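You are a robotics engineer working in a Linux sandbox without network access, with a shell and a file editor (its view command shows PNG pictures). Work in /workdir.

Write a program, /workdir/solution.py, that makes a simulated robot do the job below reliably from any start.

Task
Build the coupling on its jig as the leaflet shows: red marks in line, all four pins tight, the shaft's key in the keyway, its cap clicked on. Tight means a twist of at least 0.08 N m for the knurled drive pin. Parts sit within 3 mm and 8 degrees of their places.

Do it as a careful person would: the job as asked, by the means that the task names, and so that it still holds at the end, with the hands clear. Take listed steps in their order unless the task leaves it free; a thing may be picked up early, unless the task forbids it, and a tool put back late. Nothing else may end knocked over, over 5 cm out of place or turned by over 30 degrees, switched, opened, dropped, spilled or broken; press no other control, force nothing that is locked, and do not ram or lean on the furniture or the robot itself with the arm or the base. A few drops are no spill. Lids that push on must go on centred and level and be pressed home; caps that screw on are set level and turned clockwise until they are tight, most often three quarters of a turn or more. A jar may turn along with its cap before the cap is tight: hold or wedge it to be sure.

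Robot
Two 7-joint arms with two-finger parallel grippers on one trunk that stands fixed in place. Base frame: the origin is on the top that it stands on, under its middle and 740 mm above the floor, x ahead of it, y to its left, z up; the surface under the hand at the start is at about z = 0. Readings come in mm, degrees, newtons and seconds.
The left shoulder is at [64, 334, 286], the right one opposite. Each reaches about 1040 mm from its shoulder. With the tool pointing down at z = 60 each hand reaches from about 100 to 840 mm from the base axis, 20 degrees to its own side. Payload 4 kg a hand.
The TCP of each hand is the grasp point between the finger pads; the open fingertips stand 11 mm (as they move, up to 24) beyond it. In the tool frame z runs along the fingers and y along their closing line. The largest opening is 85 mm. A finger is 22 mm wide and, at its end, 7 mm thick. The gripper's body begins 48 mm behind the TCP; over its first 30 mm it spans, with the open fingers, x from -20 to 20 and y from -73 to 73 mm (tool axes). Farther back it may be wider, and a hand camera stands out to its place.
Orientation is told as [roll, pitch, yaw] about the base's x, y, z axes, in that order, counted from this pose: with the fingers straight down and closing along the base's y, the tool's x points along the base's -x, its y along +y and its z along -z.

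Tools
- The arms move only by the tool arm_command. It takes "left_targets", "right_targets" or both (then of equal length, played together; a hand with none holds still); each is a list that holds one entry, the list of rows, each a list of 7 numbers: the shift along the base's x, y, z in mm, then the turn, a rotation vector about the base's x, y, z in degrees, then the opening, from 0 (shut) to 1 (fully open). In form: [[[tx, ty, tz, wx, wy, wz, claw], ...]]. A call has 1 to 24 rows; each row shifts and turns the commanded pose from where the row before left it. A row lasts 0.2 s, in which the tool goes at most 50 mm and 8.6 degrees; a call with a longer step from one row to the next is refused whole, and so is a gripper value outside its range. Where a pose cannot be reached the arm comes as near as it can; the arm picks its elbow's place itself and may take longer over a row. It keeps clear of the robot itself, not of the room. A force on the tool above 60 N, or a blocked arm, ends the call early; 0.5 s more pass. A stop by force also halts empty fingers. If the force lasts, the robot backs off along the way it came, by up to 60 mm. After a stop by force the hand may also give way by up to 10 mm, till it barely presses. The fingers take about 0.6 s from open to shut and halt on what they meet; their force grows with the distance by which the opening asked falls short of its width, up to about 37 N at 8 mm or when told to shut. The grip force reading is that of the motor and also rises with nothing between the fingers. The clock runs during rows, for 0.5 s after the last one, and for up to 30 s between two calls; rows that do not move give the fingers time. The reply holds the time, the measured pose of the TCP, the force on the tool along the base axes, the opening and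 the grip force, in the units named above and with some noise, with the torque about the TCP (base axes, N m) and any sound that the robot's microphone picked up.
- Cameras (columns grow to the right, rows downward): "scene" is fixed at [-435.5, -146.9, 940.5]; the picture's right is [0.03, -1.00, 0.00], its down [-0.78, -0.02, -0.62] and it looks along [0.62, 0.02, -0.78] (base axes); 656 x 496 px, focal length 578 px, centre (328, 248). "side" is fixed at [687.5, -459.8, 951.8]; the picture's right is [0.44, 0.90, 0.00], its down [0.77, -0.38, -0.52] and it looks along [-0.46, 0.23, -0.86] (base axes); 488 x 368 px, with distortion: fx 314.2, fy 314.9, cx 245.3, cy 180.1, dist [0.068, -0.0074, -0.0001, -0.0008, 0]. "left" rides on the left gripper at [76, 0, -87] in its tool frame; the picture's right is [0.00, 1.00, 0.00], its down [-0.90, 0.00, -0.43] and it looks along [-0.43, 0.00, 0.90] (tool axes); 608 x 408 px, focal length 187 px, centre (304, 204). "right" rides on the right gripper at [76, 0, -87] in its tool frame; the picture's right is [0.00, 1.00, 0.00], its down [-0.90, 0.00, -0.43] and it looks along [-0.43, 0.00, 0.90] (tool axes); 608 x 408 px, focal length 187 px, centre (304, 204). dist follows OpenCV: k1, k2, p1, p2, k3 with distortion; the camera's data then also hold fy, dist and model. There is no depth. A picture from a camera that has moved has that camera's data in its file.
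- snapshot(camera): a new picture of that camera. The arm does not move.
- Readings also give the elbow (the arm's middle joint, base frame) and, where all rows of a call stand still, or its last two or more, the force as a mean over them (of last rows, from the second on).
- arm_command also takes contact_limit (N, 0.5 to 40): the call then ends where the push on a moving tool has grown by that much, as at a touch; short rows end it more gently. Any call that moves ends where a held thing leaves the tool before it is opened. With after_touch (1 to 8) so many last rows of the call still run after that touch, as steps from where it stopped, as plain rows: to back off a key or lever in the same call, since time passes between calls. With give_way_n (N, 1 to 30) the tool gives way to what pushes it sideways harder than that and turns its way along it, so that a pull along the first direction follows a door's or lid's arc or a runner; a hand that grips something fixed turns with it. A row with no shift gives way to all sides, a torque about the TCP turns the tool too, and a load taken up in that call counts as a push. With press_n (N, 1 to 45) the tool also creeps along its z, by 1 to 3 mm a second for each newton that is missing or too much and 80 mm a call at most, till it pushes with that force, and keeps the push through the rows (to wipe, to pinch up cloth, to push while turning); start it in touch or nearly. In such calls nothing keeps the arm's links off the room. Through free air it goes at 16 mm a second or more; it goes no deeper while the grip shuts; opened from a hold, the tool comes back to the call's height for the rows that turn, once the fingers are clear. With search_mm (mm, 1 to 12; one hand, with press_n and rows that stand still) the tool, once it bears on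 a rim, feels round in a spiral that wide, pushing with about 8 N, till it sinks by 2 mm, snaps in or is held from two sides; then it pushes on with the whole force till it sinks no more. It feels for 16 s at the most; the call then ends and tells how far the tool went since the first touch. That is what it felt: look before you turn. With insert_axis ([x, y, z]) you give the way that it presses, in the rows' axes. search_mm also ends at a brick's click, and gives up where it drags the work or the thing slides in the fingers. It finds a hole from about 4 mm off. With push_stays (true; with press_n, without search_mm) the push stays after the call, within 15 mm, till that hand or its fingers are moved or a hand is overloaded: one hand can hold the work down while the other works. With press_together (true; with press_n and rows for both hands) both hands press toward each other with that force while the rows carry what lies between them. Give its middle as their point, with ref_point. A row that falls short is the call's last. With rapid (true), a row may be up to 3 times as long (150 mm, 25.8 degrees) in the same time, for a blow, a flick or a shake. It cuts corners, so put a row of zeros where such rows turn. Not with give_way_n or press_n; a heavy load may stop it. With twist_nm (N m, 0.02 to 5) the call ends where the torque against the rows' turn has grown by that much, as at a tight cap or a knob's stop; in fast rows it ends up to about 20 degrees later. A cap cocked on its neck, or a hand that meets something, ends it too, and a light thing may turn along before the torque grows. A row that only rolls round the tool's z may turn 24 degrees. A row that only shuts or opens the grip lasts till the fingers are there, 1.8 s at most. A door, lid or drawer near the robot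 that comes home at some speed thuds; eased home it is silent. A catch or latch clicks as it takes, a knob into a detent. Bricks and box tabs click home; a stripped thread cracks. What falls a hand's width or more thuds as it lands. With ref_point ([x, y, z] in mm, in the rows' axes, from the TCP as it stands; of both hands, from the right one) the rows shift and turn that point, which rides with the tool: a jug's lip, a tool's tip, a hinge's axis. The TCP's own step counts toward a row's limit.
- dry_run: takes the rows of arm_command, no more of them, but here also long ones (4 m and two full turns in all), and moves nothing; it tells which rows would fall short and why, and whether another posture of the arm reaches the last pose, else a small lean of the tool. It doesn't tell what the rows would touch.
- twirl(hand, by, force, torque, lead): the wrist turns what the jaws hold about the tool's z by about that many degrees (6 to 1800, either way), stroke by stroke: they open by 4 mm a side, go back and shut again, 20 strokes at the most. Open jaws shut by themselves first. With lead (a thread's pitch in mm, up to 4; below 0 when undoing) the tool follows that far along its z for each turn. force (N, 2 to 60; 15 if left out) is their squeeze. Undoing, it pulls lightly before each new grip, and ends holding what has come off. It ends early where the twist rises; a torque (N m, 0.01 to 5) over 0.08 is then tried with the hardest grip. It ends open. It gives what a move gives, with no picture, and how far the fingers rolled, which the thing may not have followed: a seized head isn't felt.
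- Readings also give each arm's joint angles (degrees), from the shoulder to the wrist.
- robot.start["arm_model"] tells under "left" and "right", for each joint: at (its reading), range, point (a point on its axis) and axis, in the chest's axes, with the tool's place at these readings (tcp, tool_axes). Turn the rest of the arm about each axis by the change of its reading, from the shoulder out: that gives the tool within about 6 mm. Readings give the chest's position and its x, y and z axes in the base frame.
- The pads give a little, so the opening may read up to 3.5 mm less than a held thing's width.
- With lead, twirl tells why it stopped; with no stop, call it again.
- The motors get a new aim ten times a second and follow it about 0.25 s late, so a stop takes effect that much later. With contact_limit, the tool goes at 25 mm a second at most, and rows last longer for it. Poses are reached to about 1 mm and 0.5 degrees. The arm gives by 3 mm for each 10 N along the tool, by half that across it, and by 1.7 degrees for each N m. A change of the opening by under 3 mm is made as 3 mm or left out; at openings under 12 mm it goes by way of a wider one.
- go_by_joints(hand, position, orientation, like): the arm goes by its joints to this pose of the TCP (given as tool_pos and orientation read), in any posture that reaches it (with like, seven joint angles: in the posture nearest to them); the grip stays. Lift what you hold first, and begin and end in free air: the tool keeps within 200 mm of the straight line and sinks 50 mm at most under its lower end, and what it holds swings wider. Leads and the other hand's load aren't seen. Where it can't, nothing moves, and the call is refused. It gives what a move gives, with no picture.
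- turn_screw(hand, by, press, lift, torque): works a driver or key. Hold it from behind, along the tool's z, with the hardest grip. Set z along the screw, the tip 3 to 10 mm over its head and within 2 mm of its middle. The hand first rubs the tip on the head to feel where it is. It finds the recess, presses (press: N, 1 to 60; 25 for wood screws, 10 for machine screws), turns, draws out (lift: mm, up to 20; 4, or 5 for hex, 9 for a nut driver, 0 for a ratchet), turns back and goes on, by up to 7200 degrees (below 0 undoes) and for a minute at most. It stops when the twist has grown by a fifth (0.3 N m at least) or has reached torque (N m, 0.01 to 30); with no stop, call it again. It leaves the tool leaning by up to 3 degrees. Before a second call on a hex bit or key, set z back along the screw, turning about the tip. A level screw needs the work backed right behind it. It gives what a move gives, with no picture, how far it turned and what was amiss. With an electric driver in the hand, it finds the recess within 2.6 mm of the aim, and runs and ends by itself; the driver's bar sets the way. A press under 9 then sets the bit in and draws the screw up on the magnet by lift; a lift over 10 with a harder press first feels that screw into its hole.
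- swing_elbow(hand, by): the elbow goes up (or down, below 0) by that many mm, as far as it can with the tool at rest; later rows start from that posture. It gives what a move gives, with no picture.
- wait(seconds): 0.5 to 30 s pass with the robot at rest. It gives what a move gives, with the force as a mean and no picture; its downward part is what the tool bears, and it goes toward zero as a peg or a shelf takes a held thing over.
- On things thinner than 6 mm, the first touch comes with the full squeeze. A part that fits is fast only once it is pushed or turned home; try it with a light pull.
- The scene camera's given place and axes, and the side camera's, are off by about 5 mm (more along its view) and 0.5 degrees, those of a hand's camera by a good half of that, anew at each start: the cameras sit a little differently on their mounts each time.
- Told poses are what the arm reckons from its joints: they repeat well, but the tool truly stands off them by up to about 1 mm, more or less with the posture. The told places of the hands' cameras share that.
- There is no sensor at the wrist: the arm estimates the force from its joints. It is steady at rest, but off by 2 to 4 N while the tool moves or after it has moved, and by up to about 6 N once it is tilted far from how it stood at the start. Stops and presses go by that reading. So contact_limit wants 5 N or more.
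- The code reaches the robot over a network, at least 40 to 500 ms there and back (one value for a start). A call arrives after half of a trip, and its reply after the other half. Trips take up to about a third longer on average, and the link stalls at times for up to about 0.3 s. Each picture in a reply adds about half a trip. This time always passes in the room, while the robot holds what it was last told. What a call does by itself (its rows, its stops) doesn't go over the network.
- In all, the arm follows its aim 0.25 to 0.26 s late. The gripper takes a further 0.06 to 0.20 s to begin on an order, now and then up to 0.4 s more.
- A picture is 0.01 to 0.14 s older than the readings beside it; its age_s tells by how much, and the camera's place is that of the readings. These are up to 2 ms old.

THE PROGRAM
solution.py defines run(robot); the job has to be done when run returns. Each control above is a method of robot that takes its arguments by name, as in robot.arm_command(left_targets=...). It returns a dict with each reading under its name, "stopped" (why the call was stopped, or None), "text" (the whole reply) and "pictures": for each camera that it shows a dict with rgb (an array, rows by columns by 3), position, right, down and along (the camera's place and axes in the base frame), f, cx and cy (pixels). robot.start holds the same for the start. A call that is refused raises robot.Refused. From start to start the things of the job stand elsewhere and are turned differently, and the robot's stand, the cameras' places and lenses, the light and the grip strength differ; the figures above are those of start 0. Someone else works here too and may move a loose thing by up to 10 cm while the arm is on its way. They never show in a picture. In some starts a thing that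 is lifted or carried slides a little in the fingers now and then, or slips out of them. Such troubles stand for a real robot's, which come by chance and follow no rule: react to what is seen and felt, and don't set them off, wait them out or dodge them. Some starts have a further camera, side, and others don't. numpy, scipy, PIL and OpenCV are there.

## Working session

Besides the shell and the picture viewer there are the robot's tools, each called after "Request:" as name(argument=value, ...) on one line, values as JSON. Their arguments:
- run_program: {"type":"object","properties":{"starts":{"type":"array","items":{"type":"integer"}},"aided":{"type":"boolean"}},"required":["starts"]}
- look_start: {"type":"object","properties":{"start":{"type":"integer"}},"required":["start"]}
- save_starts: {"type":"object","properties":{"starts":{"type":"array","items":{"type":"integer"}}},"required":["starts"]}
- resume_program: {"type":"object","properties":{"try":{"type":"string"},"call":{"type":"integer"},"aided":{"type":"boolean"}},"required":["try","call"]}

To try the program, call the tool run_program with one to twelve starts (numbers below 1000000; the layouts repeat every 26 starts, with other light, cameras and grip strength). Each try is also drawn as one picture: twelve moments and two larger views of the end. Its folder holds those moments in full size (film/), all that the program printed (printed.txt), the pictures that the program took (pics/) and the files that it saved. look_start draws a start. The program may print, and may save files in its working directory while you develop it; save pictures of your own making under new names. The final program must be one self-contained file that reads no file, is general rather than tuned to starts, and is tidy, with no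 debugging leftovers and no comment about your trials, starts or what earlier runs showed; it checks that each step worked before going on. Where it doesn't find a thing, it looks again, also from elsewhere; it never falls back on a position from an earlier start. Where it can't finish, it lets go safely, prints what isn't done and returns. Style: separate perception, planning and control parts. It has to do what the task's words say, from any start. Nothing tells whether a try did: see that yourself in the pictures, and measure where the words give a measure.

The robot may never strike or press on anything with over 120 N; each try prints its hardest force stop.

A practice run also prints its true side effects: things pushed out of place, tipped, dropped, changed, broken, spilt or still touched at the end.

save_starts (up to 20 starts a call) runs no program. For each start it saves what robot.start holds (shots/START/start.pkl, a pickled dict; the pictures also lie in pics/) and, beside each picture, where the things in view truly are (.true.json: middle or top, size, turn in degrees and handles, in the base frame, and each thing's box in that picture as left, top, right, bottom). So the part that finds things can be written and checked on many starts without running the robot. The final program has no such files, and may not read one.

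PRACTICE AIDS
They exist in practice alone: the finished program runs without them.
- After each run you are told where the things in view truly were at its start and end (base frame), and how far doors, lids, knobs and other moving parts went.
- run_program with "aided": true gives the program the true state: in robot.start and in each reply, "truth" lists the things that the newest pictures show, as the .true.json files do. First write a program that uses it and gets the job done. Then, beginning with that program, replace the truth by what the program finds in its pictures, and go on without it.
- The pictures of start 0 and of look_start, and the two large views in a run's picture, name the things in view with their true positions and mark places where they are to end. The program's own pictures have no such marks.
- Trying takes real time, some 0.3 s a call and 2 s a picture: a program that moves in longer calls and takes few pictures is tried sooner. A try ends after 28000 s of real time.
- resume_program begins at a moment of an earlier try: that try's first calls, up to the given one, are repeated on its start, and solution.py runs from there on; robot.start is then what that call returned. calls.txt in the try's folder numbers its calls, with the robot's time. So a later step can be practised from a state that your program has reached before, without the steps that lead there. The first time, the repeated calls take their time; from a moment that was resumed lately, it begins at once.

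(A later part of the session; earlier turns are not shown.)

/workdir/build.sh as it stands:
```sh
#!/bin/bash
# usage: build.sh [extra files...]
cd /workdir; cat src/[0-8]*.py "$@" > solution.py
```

```bash
cd /workdir && cat tmp/dbg.py && cat tmp/inj.py && cat res.sh && cat tmp/names.py
```

```text
import pickle, time, traceback, copy, sys
np.set_printoptions(precision=1,suppress=True,linewidth=200)
LOG=open('log.txt','w')
def log(*a): print(*a,file=LOG,flush=True)
def note(*a): print(*a);log(*a)
_call=Arms.call;NC=[0];TRUTH=[[]];KEEP=[]
def _logged(self,control,**a):
    side=a.get('hand') or ('left' if 'left_targets' in a else 'right')
    opt={k:v for k,v in a.items() if k not in('left_targets','right_targets','hand','position','orientation','like')}
    try: r=_call(self,control,**a)
    except self.robot.Refused as e: log('  REFUSED',control,e);raise
    NC[0]+=1;extra=[l[:90] for l in r['text'].split('\n') if l and not l.startswith(('left','right','time_s','chest'))]
    log('  ',NC[0],r['time_s'],sys._getframe(2).f_code.co_name,control[:5],side[0],opt or '',*[r[side+'_'+k] for k in('tool_pos','wrist_force','grip_width')+(('orientation','ft_torque') if 'screw_in' in [sys._getframe(i).f_code.co_name for i in range(1,6)] else ())],extra or '')
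    return r
Arms.call=_logged
def _look(self,camera):
    r=self.robot.snapshot(camera=camera);NC[0]+=1;TRUTH[0]=r.get('truth',[])
    v=self.view_of(camera,r['pictures'][camera]);v.n=NC[0];log('  ',NC[0],'look',camera,sys._getframe(1).f_code.co_name)
    st=self.planner.station
    KEEP.append(dict(n=NC[0],width=self.width(camera),by=sys._getframe(1).f_code.co_name,cam=camera,pic={k:(cv2.imencode('.png',np.ascontiguousarray(x[...,:3]))[1].tobytes() if k=='rgb' else x) for k,x in r['pictures'][camera].items()},fix=self.camera_fix.get(camera),tool=self.pose(camera) if camera in SIDES else None,truth=TRUTH[0],
      sph=self.planner.robot_spheres({s:self.spheres(s) for s in SIDES}).astype(np.float32),jig=st.jig,leaflet=st.leaflet,wall=st.wall,parts=[(p.kind.name,p.pose,p.fitted) for p in st.parts]))
    return v
Arms.look=_look
TN={'bush':'bush','spigot':'spigot','spacer':'spacer','flange':'flange','pin':'drive pin','shaft':'keyed shaft','cap':'cap'}
def true_near(kind,p):
    T=[t for t in TRUTH[0] if TN[kind.name] in t['name'] and 'box' not in t['name']]
    return min(T,key=lambda t:np.linalg.norm(t['centre']-p)) if T else None
def against_truth(p):
    t=true_near(p.kind,p.middle)
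    return f"err {(p.middle-t['centre']).round(1)} tilt {round(p.tilt)}/{t['tilt']}"+(f" yaw {round(wrap(t['yaw']-90-azimuth_of(p.pose[:3,0])))}" if p.kind.keyed and p.tilt<10 else '') if t else 'no truth'
_see=Eyes.see_coupling;HELD=[None]
def _seec(self,side):
    r=_see(self,side);t,hold=HELD[0];log('     in hand',against_truth(Part(t.part.kind,self.arms.pose(side)@hold)),'base',r[:2,3],round(azimuth_of(r[:3,0]),1));return r
Eyes.see_coupling=_seec
_gr=Hands.grasp
def _grasp(self,t,g):
    h=_gr(self,t,g);HELD[0]=t,h
    DROP[0]=None
    if RNG[0].random()<INJECT.get(t.part.kind.name,0) and DROPPED[0]<MAXDROPS: DROP[0]=RNG[0].random()**DROPBIAS
    return h
Hands.grasp=_grasp
INJECT={};DROP=[None];RNG=[np.random.default_rng(0)];DROPPED=[0];MAXDROPS=6;DROPBIAS=.5
_ta=Arms._travel_alone
def _travel(self,side,goal,path=None):
    if DROP[0] is None or not len(self.load[side]) or not path: return _ta(self,side,goal,path)
    Q=np.array([self.planner.joints[side],*path]);L=np.r_[0,np.cumsum(np.abs(np.diff(Q,axis=0)).max(1))];x=min(DROP[0]*1.15,1)*L[-1];DROP[0]=None;DROPPED[0]+=1
    for q in [*Q[1:][L[1:]<x],np.array([np.interp(x,L,c) for c in Q.T])]: self._swing(side,q)
    self.set_opening(side,self.width(side)+8);self.call('wait',seconds=1.);self.set_opening(side,0)
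    p=Part(HELD[0][0].part.kind,self.pose(side)@HELD[0][1])
    raise Trouble(f'INJECTED drop at {p.middle.round()} tilt {round(p.tilt)} from jig {round(np.linalg.norm((p.middle-self.planner.station.jig[:3,3])[:2]))}')
Arms._travel_alone=_travel
_fs=fit_stray
def fit_stray(views,kind,place,reach,solids):
    t=time.time();s,p=_fs(views,kind,place,reach,solids);log('     stray',kind.name,'at',place,[v.n for v in views],'sure %.2f'%s,p.middle,against_truth(p),'%.0fs'%(time.time()-t));return s,p
_us=unexplained_spots
def unexplained_spots(*a):
    r=_us(*a);log('     spots',r);return r
def shows_in_seat(views,part,solids,least,_f=shows_in_seat):
    r=_f(views,part,solids,least);log('     seat',part.kind.name,'%.2f'%fit_edges(views,part.kind,part.pose,solids,1.0)[0],r,against_truth(part));return r
def refine_part(views,part,solids,_f=refine_part):
    r=_f(views,part,solids)
    if sys._getframe(1).f_code.co_name!='list_parts': log('     refine',part.kind.name,'%.2f'%r,against_truth(part))
    return r
_co=Hands.carry_out
def _carry(self,t,*a):
    lean=lambda T:round(np.degrees(np.arctan2(T[2,0],-T[2,2])))
    log('TRANSFER',t.part.kind.name,t.part.middle,t.pick.side,'stage' if t.seat.on_bench else '',lean(t.pick.poses[0]),lean(t.place.poses[0]),t.width,t.opening,round(t.cost,1),t.pick.joints,t.place.joints)
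    return _co(self,t,*a)
Hands.carry_out=_carry
_dr=Hands.drag
def _drag(self,d):
    log('DRAG',d.part.kind.name,d.part.middle,d.way.side,d.opening,d.squeeze,round(d.cost,1),d.way.poses[2][:3,2],d.way.poses[2][:3,1],d.way.poses[4][:3,3]-d.way.poses[2][:3,3]);return _dr(self,d)
Hands.drag=_drag
_att=Job.attempt
def _attempt(self,name,*a,**k):
    if k: return _att(self,name,*a,**k)
    log('STEP',name,'after call',NC[0]);st=self.station
    pickle.dump(dict(left=len(self.steps),station=(st.jig,st.leaflet,st.wall,[(p.kind.name,p.pose,p.fitted) for p in st.parts],st.surveyed),fix=self.arms.camera_fix,seen=self.eyes.jig_as_seen,rest=self.planner.rest,resting=self.arms.resting,opening=self.arms.opening,
       start={k:({c:{'position':p['position']} for c,p in v.items()} if k=='pictures' else v) for k,v in self.start.items() if k!='truth'}),open('state_%d.pkl'%NC[0],'wb'))
    return _att(self,name,*a)
Job.attempt=_attempt
_print=print
def print(*a,**k):
    _print(*a,**k)
    if 'file' not in k: _print('>>',*a,file=LOG,flush=True)
def note(*a): print(*a)
RESUME=None
def run(robot):
    RNG[0]=np.random.default_rng(int(robot.start['pictures']['scene']['rgb'].sum()))
    try:
        if RESUME:
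            import base64
            S=pickle.loads(base64.b64decode(RESUME[1]));now=robot.start;robot.start=S['start'];job=Job(robot);robot.start=now;st=job.station;NC[0]=RESUME[0]
            st.jig,st.leaflet,st.wall,P,st.surveyed=S['station'];st.parts=[Part([k for k in KINDS if k.name==n][0],p,f) for n,p,f in P]
            job.arms.camera_fix,job.eyes.jig_as_seen,job.planner.rest,job.arms.resting,job.arms.opening=S['fix'],S['seen'],S['rest'],S['resting'],S['opening']
            job.steps=job.steps[-S['left']:];job.start=S['start'];job.arms.call('wait',seconds=0.5)
        else: job=Job(robot);job.start=dict(robot.start)
        job.run()
    except Exception: print(traceback.format_exc())
    pickle.dump(KEEP,open('keep.pkl','wb'))
INJECT=dict(bush=.1,spigot=.5,spacer=.3,flange=.3,pin=.12,shaft=.6,cap=.6);MAXDROPS=4;DROPBIAS=1.3
#!/bin/sh
# res.sh TRY CALL: debug build that resumes from that try's saved state
python3 -c "
import base64;print('RESUME=($2,%r)'%base64.b64encode(open('/workdir/runs/$1/state_$2.pkl','rb').read()).decode())" > /workdir/tmp/resume.py
/workdir/build.sh tmp/dbg.py tmp/resume.py
import ast,sys,builtins
src=open('/workdir/solution.py').read();tree=ast.parse(src)
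defined=set(dir(builtins));used={};attrs=set()
for n in ast.walk(tree):
    if isinstance(n,(ast.FunctionDef,ast.ClassDef)): defined.add(n.name)
    elif isinstance(n,ast.arg): defined.add(n.arg)
    elif isinstance(n,ast.alias): defined.add((n.asname or n.name).split('.')[0])
    elif isinstance(n,ast.ExceptHandler) and n.name: defined.add(n.name)
    elif isinstance(n,ast.Name):
        if isinstance(n.ctx,ast.Store): defined.add(n.id)
        else: used[n.id]=n.lineno
    elif isinstance(n,ast.Attribute) and isinstance(n.ctx,ast.Load): attrs.add(n.attr)
print('undefined',{k:v for k,v in used.items() if k not in defined})
print('unused',sorted(k for k in defined-set(dir(builtins)) if k not in used and k not in attrs and not k.startswith('_')))
print('long',[i+1 for i,l in enumerate(src.split('\n')) if len(l)>130])
```

```bash
cd /workdir && cat src/70_look.py src/60_control.py
```

```text
class Eyes:
    """Carries the hand cameras about and keeps what is known of the station up to date."""

    SURVEYS = (grid([-110, 130], [-400, -140, 120, 380], [0]), grid([-190, 10, 210], [-520, -260, 0, 260, 520], [0]))
    SURVEY_AIM = (35, 0, 230)
    # Views of the jig as (turn about it, distance, lean).
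    ROUND_TRIP = ((-135, 85, 0), (-45, 85, 0), (0, 85, 45), (0, 220, 0), (45, 85, 0), (135, 85, 0), (135, 85, -30))

    def __init__(self, arms):
        self.arms, self.planner, self.station = arms, arms.planner, arms.planner.station
        self.jig_as_seen = {}

    def find_station(self):
        """Finds the jig, the leaflet and the wall; the hands turn to look about if that is needed."""
        arms, station = self.arms, self.station
        views = [arms.view_of(camera, picture) for camera, picture in arms.reading["pictures"].items()]
        sweeps = {side: 80.0 * np.sign(self.planner.joints[side][6] * self.planner.models[side].signs[6]) for side in SIDES}
        for least, rise in ((0.45, 40.0), (0.45, 0.0), (0.25, 0.0), (0.25, None)):
            jig_score, jig = find_jig(views)
            leaflet_score, leaflet = find_leaflet(views, jig)
            if min(jig_score, leaflet_score) > least:
                station.jig, station.leaflet, station.wall = jig, leaflet, find_back_wall(views, jig)
                return
            for side in SIDES if rise is not None else ():
                arms.move(side, shifted(arms.pose(side), rise * UP))
                pose = arms.pose(side)
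                arms.move(side, make_pose(pose[:3, 3], spin(2, sweeps[side]) @ pose[:3, :3]))
                views.append(arms.look(side))
        raise Trouble("the jig was not found")

    def viewpoint(self, target, aim, sides=SIDES, heading=None, lean=0.0):
        ways = [self.planner.viewpoint(side, target, aim, self.arms.spheres(side), heading, lean) for side in sides]
        return min(filter(None, ways), key=lambda way: way.cost, default=None)

    def look_from(self, way):
        self.arms.travel(way.side, way.joints)
        return self.arms.look(way.side)

    def calibrate(self, side):
        """Finds how the hand camera truly sits, by looking at the jig from all round."""
        top, views = self.station.jig[:3, 3] + JIG_TOP * UP, []
        heading = azimuth_of(top - self.planner.models[side].base)
        for turn, distance, lean in self.ROUND_TRIP:
            way = self.viewpoint(top, (0, 0, distance), [side], heading + turn, lean)
            if way:
                views.append(self.look_from(way))
        fix, jig, match = calibrate_camera(views, self.station.jig)
        if len(views) < 3 or match < 0.4:
            raise Trouble(f"the {side} camera did not make out the jig")
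        self.arms.camera_fix[side] = fix
        self.station.jig = self.jig_as_seen[side] = jig
        return views

    def survey(self, targets):
        """Both arms look over their share of these places."""
        shares, views = {side: [] for side in SIDES}, []
        for target in targets:
            way = self.viewpoint(target, self.SURVEY_AIM)
            if way:
                shares[way.side].append(target)
        for side in sorted(SIDES, key=lambda s: np.linalg.norm(self.planner.models[s].base - self.station.jig[:3, 3])):
            if side not in self.jig_as_seen:
                views += self.calibrate(side)
            while shares[side]:
                here = self.arms.pose(side)[:3, 3]
                shares[side].sort(key=lambda target: -np.linalg.norm(target - here))
                way = self.viewpoint(shares[side].pop(), self.SURVEY_AIM, [side])
                if way:
                    views.append(self.look_from(way))
        return views

    def take_stock(self):
        """Lists the loose parts, looking from more places if some are not seen at first."""
        station, views = self.station, []
        for targets in self.SURVEYS:
            views += self.survey(apply(station.jig, targets))
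            found = list_parts(views, station)
            if len(found) == sum(kind.count for kind in KINDS):
                break
        station.parts = [part for part in found if in_the_open(station, part)]
        for part in found:
            if not in_the_open(station, part) and not self.inspect(part.kind, part.middle):
                station.lost.append(part)
        for kind in KINDS:
            unseen = kind.count - sum(part.kind is kind for part in found)
            station.lost += [Part(kind, station.jig) for _ in range(unseen)]
        station.surveyed = True

    def look_round(self, target, distance, sides=SIDES):
        """Views of a point from all sides, from as near as there is room, by one arm as far as it can."""
        views = []
        for heading in (0.0, 90.0, 180.0, 270.0):
            ways = (self.viewpoint(target, (0, 0, distance + more), sides, heading, -10.0) for more in (0.0, 40.0, 100.0))
            way = next(filter(None, ways), None)
            if way:
                views.append(self.look_from(way))
                sides = [way.side]
        return views

    def inspect(self, kind, place):
        """Looks closely for a part that lies about a place in any way, and lists it; tells whether it is there."""
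        views = self.look_round(place * (1, 1, 0) + 12.0 * UP, 90.0 + kind.radius)
        return (self.list_stray(views, kind, fit_stray, place * (1, 1, 0) + 26.0 * UP, (24.0, 24.0, 24.0))
                or kind in (SHAFT, SPIGOT) and self.list_stray(views, kind, fit_standing, place))

    def list_stray(self, views, kind, finder, *where):
        station, solids = self.station, self.planner.known_solids() + [FLOOR]
        sureness, part = finder(views, kind, *where, solids) if views else (0.0, None)
        if sureness < 0.2:
            return False
        if kind is SHAFT and part.lying:
            part = max(part, part.reversed(), key=lambda end: key_step(views, end))
        elif kind is SHAFT:
            turn_to_key(views, part, solids)
        if in_the_open(station, part):
            settle_stray(views, part, solids)
        station.parts.append(part)
        return True

    def list_seated(self, views, kind):
        """Lists a part that has dropped into a free seat of its own; tells whether there is one."""
        for place in self.station.free_places(kind) if views else ():
            part = Part(kind, seated_pose(self.jig_as_seen[views[0].name], kind, place))
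            if shows_in_seat(views, part, self.planner.known_solids(), 0.42):
                part.fitted = kind is not CAP and (kind is not FLANGE or self.marks_in_line(views, part))
                self.station.parts.append(part)
                return True
        return False

    def check_seat(self, side, part):
        """Looks at a part that this arm has just put in its seat; one that does not show there counts as lost."""
        views = self.look_round(self.station.coupling_top(), 110.0, [side])
        if views and not shows_in_seat(views, part, self.planner.known_solids([part]), 0.33):
            self.station.lost.append(part)
            raise Trouble(f"the {part.kind.name} does not show in its seat")

    def search(self, lost):
        """Looks for a part near where it was last seen, on the coupling, and then all over the bench."""
        station, kind, views, tried = self.station, lost.kind, [], []
        last, top = lost.middle * (1, 1, 0), station.coupling_top()
        close = self.look_round(top, 110.0) if np.linalg.norm((last - top)[:2]) < 150.0 else []
        if self.list_seated(close, kind):
            return True
        rounds = [(260.0, last + circle(90.0, 0.0, 4)), *((800.0, apply(station.jig, t)) for t in self.SURVEYS)]
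        for half_size, targets in rounds:
            views += [hide_listed(view, station) for view in self.survey(targets)]
            for spot in unexplained_spots(views, station, kind, last, half_size, tried) if views else ():
                tried.append(spot)
                if self.inspect(kind, spot):
                    return True
            level = station.jig[:3, 3] + (JIG_TOP + (SEATS[FLANGE][0] + FLANGE.length) * (kind is SHAFT)) * UP
            if kind in (SPIGOT, SHAFT) and self.list_stray(close, kind, fit_on_metal, level):
                return True
            if self.list_stray(close, kind, fit_stray, top, (60.0, 60.0, 36.0)):
                return True
            close = []
        return False

    def find_lost(self):
        station = self.station
        while station.lost:
            station.parts = [part for part in station.parts if part is not station.lost[0]]
            station.surveyed = False
            found = self.search(station.lost[0])
            station.surveyed = True
            print(f"The {station.lost.pop(0).kind.name} was {'found again' if found else 'not found'}.")

    def confirm(self, side, part):
        """Sets a loose part's pose by a close look, which it gives."""
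        station, view, solids = self.station, self.arms.look(side), self.planner.bench_solids([part])
        seen = Part(part.kind, part.pose)
        share = refine_part([view], seen, solids)
        if share < 0.55 and not part.at_rest and shows_colours(view, part):
            return view
        if share < 0.55:
            others = [other for other in station.parts if other is not part]
            for _, near in find_parts([view], station, part.middle, 130, 1.5, [part.kind], 0.25):
                if in_the_open(station, near) and not any(overlap(near, other) for other in others):
                    near_share = refine_part([view], near, solids)
                    if near_share > share + 0.1:
                        share, seen = near_share, near
        if share < 0.36:
            station.lost.append(part)
            raise Trouble(f"the {part.kind.name} is not where it was")
        part.pose = seen.pose
        return view

    def study_key(self, shaft):
        """Walks round the standing shaft until its key faces the camera; tells whether the key was seen."""
        heading, seen = None, False
        for _ in range(8):
            way = self.viewpoint(shaft.middle - 24.0 * UP, (0, 0, 125), heading=heading, lean=-15.0)
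            if way is None:
                break
            self.arms.travel(way.side, way.joints)
            view = self.confirm(way.side, shaft)
            camera = azimuth_of(view.pose[:3, 3] - shaft.middle)
            if turn_to_key([view], shaft, self.planner.bench_solids([shaft])):
                heading = azimuth_of(shaft.pose[:3, 0])
                if seen or abs(wrap(camera - heading)) < 30.0:
                    return True
                seen = True
            elif seen:
                break
            else:
                heading = (camera if heading is None else heading) + 70.0
        return seen

    def marks_in_line(self, views, flange):
        """Sets the seated flange's turn by its red mark and its holes; tells whether it is in line with the jig's mark."""
        marked = Part(FLANGE, flange.pose)
        if turn_to_mark(views, marked) > 0.3:
            flange.pose = marked.pose
        refine_part(views, flange, [])
        return abs(wrap(azimuth_of(flange.pose[:3, 0]) - azimuth_of(self.station.jig[:3, 0]))) < 4.0

    def see_coupling(self, side):
        """The jig's frame as this arm's camera finds it now; once the flange is on, its holes are what counts."""
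        view = self.arms.look(side)
        solids = [solid for part in self.station.fitted() if part.kind is not FLANGE for solid in part_solids(part, 0.5)]
        jig = self.jig_as_seen[side]
        for flange in self.station.fitted(FLANGE):
            guess = upright((*jig[:2, 3], flange.pose[2, 3]), azimuth_of(flange.pose[:3, 0]))
            share, pose = fit_edges([view], FLANGE, guess, solids, 2.0, 15.0)
            if share < 0.3:
                self.station.lost.append(flange)
                raise Trouble("the flange does not seem to sit as it did")
            flange.pose = pose if share > 0.4 else guess
            return shifted(flange.pose, -flange.pose[2, 3] * UP)
        share, pose = fit_edges([view], JIG, jig, solids, 2.0, 2.5)
        self.jig_as_seen[side] = pose if share > 0.4 else jig
        return self.jig_as_seen[side]


# ======================================================================================
# Control
# ======================================================================================

class Trouble(Exception):
    """A step did not go as planned."""


class Arms:
    """Moves the arms, keeps their last readings and takes pictures."""

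    BUMPS = ("passed its limit", "was blocked", "leant on")

    def __init__(self, robot, planner):
        self.robot, self.planner = robot, planner
        self.reading = robot.start
        self.opening = {side: FULL_OPENING for side in SIDES}
        self.load = {side: np.zeros((0, 4)) for side in SIDES}
        self.resting = set()
        self.sounds = []
        self.camera_fix = {side: np.eye(4) for side in SIDES}

    def call(self, control, **arguments):
        self.reading = getattr(self.robot, control)(**arguments)
        self.sounds += [line for line in self.reading["text"].splitlines() if line.startswith("heard")]
        for side in SIDES:
            self.planner.joints[side] = np.array(self.reading[f"{side}_joint angles"], float)
        return self.reading

    def check_for_bump(self):
        if any(words in self.reading["text"] for words in self.BUMPS):
            self.planner.leeway = min(self.planner.leeway + 8.0, 16.0)
            raise Trouble("an arm ran into something")

    def pose(self, side):
        axes = Rotation.from_euler("xyz", self.reading[f"{side}_orientation"], degrees=True).as_matrix()
        return make_pose(self.reading[f"{side}_tool_pos"], axes @ TOOL_DOWN)

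    def width(self, side):
        return self.reading[f"{side}_grip_width"]

    def spheres(self, side):
        return np.vstack([hand_spheres(self.width(side)), self.load[side]])

    def view_of(self, camera, picture):
        view = View(camera, picture, self.planner.robot_spheres({side: self.spheres(side) for side in SIDES}))
        view.pose = view.told @ self.camera_fix.get(camera, np.eye(4))
        if self.planner.station.leaflet is not None:
            view.hide_block(self.planner.leaflet(5.0))
        return view

    def look(self, camera):
        return self.view_of(camera, self.robot.snapshot(camera=camera)["pictures"][camera])

    def rows(self, side, steps, **options):
        """Plays steps of (shift, turn) until one of them is stopped."""
        claw = self.opening[side] / FULL_OPENING
        rows = [[*map(float, step), claw] for step in steps]
        for first in range(0, len(rows), 24):
            if self.call("arm_command", **{f"{side}_targets": [rows[first:first + 24]]}, **options)["stopped"]:
                break

    def move(self, side, target, speed=100.0, **options):
        """A straight move that starts and ends gently."""
        pose = self.pose(side)
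        step = np.concatenate([target[:3, 3] - pose[:3, 3], turn_between(pose, target)])
        count = int(max(np.linalg.norm(step[:3]) / (0.2 * speed), np.linalg.norm(step[3:]) / 5.0)) + 2
        shares = np.linspace(0, 1, count + 1)
        shares = np.diff(shares - 0.5 * np.sin(2 * np.pi * shares) / (2 * np.pi))
        self.rows(side, [*(shares[:, None] * step), np.zeros(6)], **options)
        self.check_for_bump()

    def settle(self, side, target):
        """Takes out what is left between the tool and a pose that it has just gone to."""
        pose = self.pose(side)
        shift, turn = target[:3, 3] - pose[:3, 3], turn_between(pose, target)
        if np.linalg.norm(shift) > 0.6 or np.linalg.norm(turn) > 0.5:
            self.move(side, target, 25.0)

    def feel_toward(self, side, target, speed=25.0, limit=7.0):
        """Goes toward a pose until something is touched; tells how far short of it the tool is.

        The force reading drifts while the arm moves, so a first stop is tried once more, a little harder."""
        for force in (limit, limit + 4.0):
            self.move(side, target, speed, contact_limit=force)
            short = np.linalg.norm(target[:3, 3] - self.pose(side)[:3, 3])
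            if short < 2.5 or self.width(side) < 2.0:
                break
        return short

    def set_opening(self, side, opening):
        self.opening[side] = float(np.clip(opening, 0.0, FULL_OPENING))
        self.rows(side, np.zeros((2, 6)))

    def find_way(self, side, start, goal):
        """The postures that lead from one to another with the most clearance to be had, or None."""
        hand, load = hand_spheres(self.width(side)), self.load[side]
        searches = (PathSearch(self.planner, side, start, goal, hand, load, clearance).find()
                    for clearance in ((9.0, 4.0) if len(load) else (20.0, 10.0, 4.0)))
        return next((path for path in searches if path is not None), None)

    def travel(self, side, goal, path=None):
        """Takes the arm through free air to a posture, the other arm having made room."""
        self.rest(other_side(side))
        self.resting.discard(side)
        self._travel_alone(side, goal, path)

    def rest(self, side):
        if side not in self.resting:
            self._travel_alone(side, self.planner.rest[side])
            self.resting.add(side)

    def _travel_alone(self, side, goal, path=None):
        for _ in range(3):
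            path = path or self.find_way(side, self.planner.joints[side], goal)
            if path is not None and all(self._swing(side, joints) for joints in path):
                return
            path = None
        raise Trouble(f"no clear way for the {side} arm")

    def _swing(self, side, joints, halvings=3):
        """One straight joint move, taken in halves where the robot refuses it whole."""
        pose = self.planner.models[side].forward(joints)
        angles = Rotation.from_matrix(pose[:3, :3] @ TOOL_DOWN).as_euler("xyz", degrees=True)
        try:
            self.call("go_by_joints", hand=side, position=pose[:3, 3].tolist(), orientation=angles.tolist(),
                      like=joints.tolist())
        except self.robot.Refused:
            middle = (self.planner.joints[side] + joints) / 2
            return halvings > 0 and all(self._swing(side, goal, halvings - 1) for goal in (middle, joints))
        self.check_for_bump()
        if self.reading["stopped"]:
            raise Trouble(f"the {side} arm was stopped on its way: {self.reading['stopped']}")
        return True
```

```bash
cd /workdir && rm -rf tmp/src_039 && cp -r src tmp/src_039 && ./build.sh tmp/dbg.py tmp/inj.py
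```

```text
(no output)
```

Request:
run_program(starts=[1,2,5,13,17,22], aided=true)

```text
start 1: the program ran to its end; ended at 2778 s after 856 calls; force stops 0; side effects: none; picture: runs/039_start1/film.png
truly, at the start (base frame, mm): buffer bush middle [185.0, 194.0, 12.0], turned 176.0 degrees; buffer bush middle [260.0, -74.0, 12.0], turned 73.0 degrees; buffer bush middle [384.0, -171.0, 12.0], turned -83.0 degrees; buffer bush middle [91.0, -70.0, 12.0], turned 24.0 degrees; centring spigot middle [152.0, -27.0, 17.0], turned -120.0 degrees; bronze spacer middle [250.0, 285.0, 5.0], turned 44.0 degrees; coupling flange middle [209.0, 498.0, 15.0], turned 27.0 degrees; keyed shaft middle [333.0, 226.0, 38.0], turned -144.0 degrees; shaft cap middle [99.0, 166.0, 9.0], turned -160.0 degrees; knurled drive pin middle [370.0, 66.0, 9.0], turned 66.0 degrees; knurled drive pin middle [293.0, 90.0, 9.0], turned 13.0 degrees; knurled drive pin middle [-44.0, -114.0, 9.0], turned -178.0 degrees; knurled drive pin middle [219.0, -252.0, 9.0], turned 115.0 degrees; leaflet middle [538.0, 103.0, 133.0], turned -83.0 degrees; buffer box middle [600.0, 540.0, 26.0], turned -82.0 degrees
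truly, at the end (base frame, mm): buffer bush middle [169.0, 49.0, 58.0], turned -135.0 degrees; buffer bush middle [231.0, 49.0, 58.0], turned 75.0 degrees; buffer bush middle [231.0, 112.0, 58.0], turned -104.0 degrees; buffer bush middle [169.0, 111.0, 58.0], turned 75.0 degrees; centring spigot middle [200.0, 80.0, 63.0], turned -149.0 degrees; bronze spacer middle [200.0, 80.0, 67.0], turned 121.0 degrees; coupling flange middle [200.0, 80.0, 87.0], turned -89.0 degrees; keyed shaft middle [199.0, 80.0, 118.0], turned -90.0 degrees; shaft cap middle [200.0, 80.0, 150.0], turned -153.0 degrees; knurled drive pin middle [169.0, 49.0, 80.0], turned -88.0 degrees; knurled drive pin middle [168.0, 111.0, 80.0], turned 75.0 degrees; knurled drive pin middle [231.0, 112.0, 80.0], turned 92.0 degrees; knurled drive pin middle [231.0, 50.0, 80.0], turned -44.0 degrees
put in bush 2: the hand did not get hold of the bush
put in bush 2: the bush is not where it was
The bush was found again.
put in pin 3: INJECTED drop at [318. -66.  26.] tilt 88 from jig 189
The pin was found again.
put in the shaft, key in the keyway: INJECTED drop at [316. 223.  57.] tilt 0 from jig 184
put in the shaft, key in the keyway: INJECTED drop at [199.  81. 155.] tilt 0 from jig 0
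The shaft was found again.
click on the cap: INJECTED drop at [193.  86. 181.] tilt 0 from jig 8
The cap was found again.
click on the cap: the cap is not where it was
The cap was found again.
The coupling is built.

start 2: the program ran to its end; ended at 2531 s after 740 calls; force stops 0; side effects: none; picture: runs/039_start2/film.png
truly, at the start (base frame, mm): buffer bush middle [41.0, 84.0, 12.0], turned -23.0 degrees; buffer bush middle [304.0, 47.0, 12.0], turned -106.0 degrees; buffer bush middle [284.0, -147.0, 12.0], turned -119.0 degrees; buffer bush middle [182.0, -194.0, 12.0], turned -3.0 degrees; centring spigot middle [86.0, 246.0, 17.0], turned -10.0 degrees; bronze spacer middle [209.0, 269.0, 5.0], turned -172.0 degrees; coupling flange middle [205.0, 440.0, 15.0], turned 144.0 degrees; keyed shaft middle [290.0, 245.0, 38.0], turned -13.0 degrees; shaft cap middle [304.0, 303.0, 9.0], turned 126.0 degrees; knurled drive pin middle [237.0, -126.0, 9.0], turned 149.0 degrees; knurled drive pin middle [116.0, 147.0, 9.0], turned 160.0 degrees; knurled drive pin middle [287.0, -208.0, 9.0], turned -57.0 degrees; knurled drive pin middle [217.0, -36.0, 9.0], turned 144.0 degrees; leaflet middle [492.0, 24.0, 133.0], turned -77.0 degrees; buffer box middle [600.0, 590.0, 26.0], turned -82.0 degrees
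truly, at the end (base frame, mm): buffer bush middle [169.0, 161.0, 58.0], turned -16.0 degrees; buffer bush middle [169.0, 99.0, 58.0], turned -135.0 degrees; buffer bush middle [231.0, 100.0, 58.0], turned -75.0 degrees; buffer bush middle [231.0, 162.0, 58.0], turned 75.0 degrees; centring spigot middle [200.0, 130.0, 63.0], turned -10.0 degrees; bronze spacer middle [200.0, 130.0, 67.0], turned -147.0 degrees; coupling flange middle [200.0, 131.0, 87.0], turned -90.0 degrees; keyed shaft middle [198.0, 131.0, 118.0], turned -90.0 degrees; shaft cap middle [200.0, 131.0, 150.0], turned -147.0 degrees; knurled drive pin middle [231.0, 162.0, 80.0], turned 87.0 degrees; knurled drive pin middle [169.0, 162.0, 80.0], turned 171.0 degrees; knurled drive pin middle [231.0, 100.0, 80.0], turned -57.0 degrees; knurled drive pin middle [169.0, 99.0, 80.0], turned -91.0 degrees
put on the spacer: the hand did not get hold of the spacer
put in the shaft, key in the keyway: INJECTED drop at [292. 244.  58.] tilt 0 from jig 146
put in the shaft, key in the keyway: INJECTED drop at [318. 157.  56.] tilt 1 from jig 121
put in the shaft, key in the keyway: INJECTED drop at [200. 130. 156.] tilt 1 from jig 0
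The shaft was found again.
The coupling is built.

start 5: the program ran to its end; ended at 2665 s after 784 calls; force stops 0; side effects: none; picture: runs/039_start5/film.png
truly, at the start (base frame, mm): buffer bush middle [569.0, -534.0, 12.0], turned -2.0 degrees; buffer bush middle [261.0, -157.0, 12.0], turned -165.0 degrees; buffer bush middle [317.0, -403.0, 12.0], turned 162.0 degrees; buffer bush middle [622.0, -432.0, 12.0], turned -171.0 degrees; centring spigot middle [82.0, -188.0, 17.0], turned 5.0 degrees; bronze spacer middle [381.0, -150.0, 5.0], turned 132.0 degrees; coupling flange middle [213.0, -9.0, 15.0], turned -121.0 degrees; keyed shaft middle [441.0, -189.0, 38.0], turned 119.0 degrees; shaft cap middle [163.0, -323.0, 9.0], turned 167.0 degrees; knurled drive pin middle [570.0, -376.0, 9.0], turned -124.0 degrees; knurled drive pin middle [482.0, -283.0, 9.0], turned 157.0 degrees; knurled drive pin middle [406.0, -464.0, 9.0], turned 107.0 degrees; knurled drive pin middle [541.0, -447.0, 9.0], turned -53.0 degrees; leaflet middle [560.0, -126.0, 133.0], turned -46.0 degrees
truly, at the end (base frame, mm): buffer bush middle [377.0, -262.0, 58.0], turned 120.0 degrees; buffer bush middle [332.0, -305.0, 58.0], turned 89.0 degrees; buffer bush middle [288.0, -261.0, 58.0], turned 150.0 degrees; buffer bush middle [333.0, -218.0, 58.0], turned -29.0 degrees; centring spigot middle [332.0, -261.0, 63.0], turned 45.0 degrees; bronze spacer middle [333.0, -261.0, 67.0], turned 72.0 degrees; coupling flange middle [333.0, -262.0, 87.0], turned -46.0 degrees; keyed shaft middle [332.0, -263.0, 118.0], turned -48.0 degrees; shaft cap middle [333.0, -262.0, 150.0], turned -167.0 degrees; knurled drive pin middle [289.0, -261.0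, 80.0], turned -16.0 degrees; knurled drive pin middle [332.0, -306.0, 80.0], turned -94.0 degrees; knurled drive pin middle [333.0, -218.0, 80.0], turned 72.0 degrees; knurled drive pin middle [377.0, -262.0, 80.0], turned -29.0 degrees; buffer box middle [290.0, 346.0, 26.0], turned -37.0 degrees
put in bush 1: INJECTED drop at [ 333. -306.   90.] tilt 0 from jig 44
The bush was found again.
put in pin 2: INJECTED drop at [ 462. -291.   45.] tilt 11 from jig 132
The pin was found again.
put in the shaft, key in the keyway: INJECTED drop at [ 377. -199.  158.] tilt 1 from jig 77
The shaft was found again.
put in the shaft, key in the keyway: INJECTED drop at [275.  17.  32.] tilt 89 from jig 284
The shaft was found again.
The coupling is built.

start 13: the program ran to its end; ended at 2869 s after 818 calls; force stops 0; side effects: none; picture: runs/039_start13/film.png
truly, at the start (base frame, mm): buffer bush middle [201.0, -108.0, 12.0], turned 148.0 degrees; buffer bush middle [391.0, -175.0, 12.0], turned 61.0 degrees; buffer bush middle [281.0, -547.0, 12.0], turned -52.0 degrees; buffer bush middle [305.0, -416.0, 12.0], turned -45.0 degrees; centring spigot middle [200.0, -290.0, 17.0], turned 96.0 degrees; bronze spacer middle [325.0, -82.0, 5.0], turned 86.0 degrees; coupling flange middle [199.0, 118.0, 15.0], turned -5.0 degrees; keyed shaft middle [209.0, -357.0, 38.0], turned -63.0 degrees; shaft cap middle [256.0, -142.0, 9.0], turned 139.0 degrees; knurled drive pin middle [258.0, -453.0, 9.0], turned -137.0 degrees; knurled drive pin middle [487.0, -254.0, 9.0], turned -95.0 degrees; knurled drive pin middle [349.0, -570.0, 9.0], turned -20.0 degrees; knurled drive pin middle [540.0, -274.0, 9.0], turned -151.0 degrees; leaflet middle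 [581.0, -38.0, 133.0], turned -34.0 degrees
truly, at the end (base frame, mm): buffer bush middle [376.0, -262.0, 58.0], turned -90.0 degrees; buffer bush middle [332.0, -306.0, 58.0], turned 30.0 degrees; buffer bush middle [333.0, -218.0, 58.0], turned 0.0 degrees; buffer bush middle [288.0, -261.0, 58.0], turned -90.0 degrees; centring spigot middle [332.0, -262.0, 63.0], turned 93.0 degrees; coupling flange middle [332.0, -262.0, 87.0], turned -46.0 degrees; keyed shaft middle [331.0, -263.0, 118.0], turned -48.0 degrees; shaft cap middle [332.0, -262.0, 150.0], turned 136.0 degrees; knurled drive pin middle [288.0, -261.0, 80.0], turned 137.0 degrees; knurled drive pin middle [332.0, -306.0, 80.0], turned -59.0 degrees; knurled drive pin middle [333.0, -218.0, 80.0], turned 105.0 degrees; knurled drive pin middle [376.0, -262.0, 80.0], turned -52.0 degrees; buffer box middle [290.0, 346.0, 26.0], turned -37.0 degrees
put in bush 3: INJECTED drop at [ 445. -198.   40.] tilt 3 from jig 130
The bush was found again.
put in bush 3: INJECTED drop at [ 449. -189.   31.] tilt 67 from jig 138
The bush was found again.
put on the flange, red marks in line: INJECTED drop at [ 332. -263.  111.] tilt 0 from jig 1
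The flange was found again.
put in the shaft, key in the keyway: INJECTED drop at [ 268. -315.  156.] tilt 0 from jig 83
The shaft was found again.
The coupling is built.

start 17: the program ran to its end; ended at 3089 s after 950 calls; force stops 0; side effects: none; picture: runs/039_start17/film.png
truly, at the start (base frame, mm): buffer bush middle [337.0, 54.0, 12.0], turned 156.0 degrees; buffer bush middle [200.0, 249.0, 12.0], turned -93.0 degrees; buffer bush middle [295.0, -159.0, 12.0], turned -61.0 degrees; buffer bush middle [269.0, -109.0, 12.0], turned 51.0 degrees; centring spigot middle [-4.0, 113.0, 17.0], turned 136.0 degrees; bronze spacer middle [297.0, 299.0, 5.0], turned -149.0 degrees; coupling flange middle [399.0, 472.0, 15.0], turned -27.0 degrees; keyed shaft middle [291.0, 206.0, 38.0], turned 16.0 degrees; shaft cap middle [58.0, 71.0, 9.0], turned -49.0 degrees; knurled drive pin middle [80.0, -139.0, 9.0], turned 126.0 degrees; knurled drive pin middle [122.0, 142.0, 13.0], turned -176.0 degrees; knurled drive pin middle [239.0, -186.0, 9.0], turned -124.0 degrees; knurled drive pin middle [234.0, -275.0, 9.0], turned -5.0 degrees; leaflet middle [491.0, 141.0, 133.0], turned -85.0 degrees; coupling carton middle [590.0, -390.0, 65.0], turned -93.0 degrees
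truly, at the end (base frame, mm): buffer bush middle [169.0, 99.0, 58.0], turned -135.0 degrees; buffer bush middle [232.0, 99.0, 58.0], turned -45.0 degrees; buffer bush middle [169.0, 161.0, 58.0], turned -78.0 degrees; buffer bush middle [231.0, 161.0, 58.0], turned 45.0 degrees; centring spigot middle [200.0, 130.0, 63.0], turned 120.0 degrees; bronze spacer middle [200.0, 130.0, 67.0], turned -27.0 degrees; coupling flange middle [200.0, 130.0, 87.0], turned -90.0 degrees; keyed shaft middle [199.0, 130.0, 118.0], turned -90.0 degrees; shaft cap middle [201.0, 131.0, 150.0], turned -96.0 degrees; knurled drive pin middle [232.0, 99.0, 80.0], turned -102.0 degrees; knurled drive pin middle [231.0, 162.0, 80.0], turned 50.0 degrees; knurled drive pin middle [169.0, 99.0, 80.0], turned 128.0 degrees; knurled drive pin middle [169.0, 161.0, 80.0], turned 172.0 degrees
put in bush 2: INJECTED drop at [232.  98.  91.] tilt 0 from jig 44
The bush was found again.
put in the spigot: INJECTED drop at [ 12. 127.  35.] tilt 1 from jig 188
The spigot was found again.
put on the spacer: INJECTED drop at [252. 247.  39.] tilt 1 from jig 128
The spacer was found again.
put in pin 1: INJECTED drop at [193. -27.  43.] tilt 20 from jig 156
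The pin was found again.
put in pin 1: the flange does not seem to sit as it did
The flange was found again.
put in pin 2: the pin slipped in the fingers
The pin was found again.
The coupling is built.

start 22: the program ran to its end; ended at 3513 s after 1131 calls; force stops 0; side effects: none; picture: runs/039_start22/film.png
truly, at the start (base frame, mm): buffer bush middle [159.0, 39.0, 12.0], turned 16.0 degrees; buffer bush middle [117.0, 71.0, 12.0], turned 180.0 degrees; buffer bush middle [221.0, -36.0, 12.0], turned 141.0 degrees; buffer bush middle [164.0, -19.0, 12.0], turned -102.0 degrees; centring spigot middle [399.0, 420.0, 17.0], turned -9.0 degrees; bronze spacer middle [331.0, 454.0, 5.0], turned -110.0 degrees; coupling flange middle [66.0, 541.0, 15.0], turned 15.0 degrees; keyed shaft middle [25.0, 244.0, 38.0], turned -144.0 degrees; shaft cap middle [277.0, 249.0, 9.0], turned -29.0 degrees; knurled drive pin middle [160.0, -78.0, 9.0], turned 16.0 degrees; knurled drive pin middle [182.0, 273.0, 14.0], turned 86.0 degrees; knurled drive pin middle [228.0, 18.0, 9.0], turned -26.0 degrees; knurled drive pin middle [17.0, 148.0, 9.0], turned -109.0 degrees; buffer box middle [550.0, 640.0, 26.0], turned -82.0 degrees; leaflet middle [462.0, 131.0, 133.0], turned -75.0 degrees
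truly, at the end (base frame, mm): buffer bush middle [119.0, 149.0, 58.0], turned -15.0 degrees; buffer bush middle [119.0, 212.0, 58.0], turned 105.0 degrees; buffer bush middle [181.0, 150.0, 58.0], turned 165.0 degrees; buffer bush middle [181.0, 212.0, 58.0], turned -76.0 degrees; centring spigot middle [150.0, 180.0, 63.0], turned 180.0 degrees; bronze spacer middle [150.0, 180.0, 67.0], turned 84.0 degrees; coupling flange middle [150.0, 181.0, 87.0], turned -90.0 degrees; keyed shaft middle [148.0, 181.0, 118.0], turned -88.0 degrees; shaft cap middle [150.0, 181.0, 150.0], turned -42.0 degrees; knurled drive pin middle [181.0, 212.0, 80.0], turned 81.0 degrees; knurled drive pin middle [119.0, 149.0, 80.0], turned -70.0 degrees; knurled drive pin middle [181.0, 150.0, 80.0], turned -33.0 degrees; knurled drive pin middle [118.0, 211.0, 80.0], turned 47.0 degrees
put in bush 3: the right arm was stopped on its way: stopped (right hand): the held thing left the tool; the commanded pose is now the measured one
The bush was found again.
put on the flange, red marks in line: INJECTED drop at [211. 304. 100.] tilt 11 from jig 138
The flange was found again.
put in pin 3: INJECTED drop at [214.  22.  23.] tilt 85 from jig 171
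The pin was found again.
put in pin 4: INJECTED drop at [209.  -0.  29.] tilt 90 from jig 190
The pin was found again.
put in the shaft, key in the keyway: INJECTED drop at [222.  14.  57.] tilt 4 from jig 181
The shaft was found again.
put in the shaft, key in the keyway: the right arm was stopped on its way: stopped (right hand): the held thing left the tool; the commanded pose is now the measured one
The shaft was found again.
put in the shaft, key in the keyway: the shaft slipped in the fingers
The shaft was found again.
put in the shaft, key in the keyway: no clear way to carry the shaft
The coupling is built.
```

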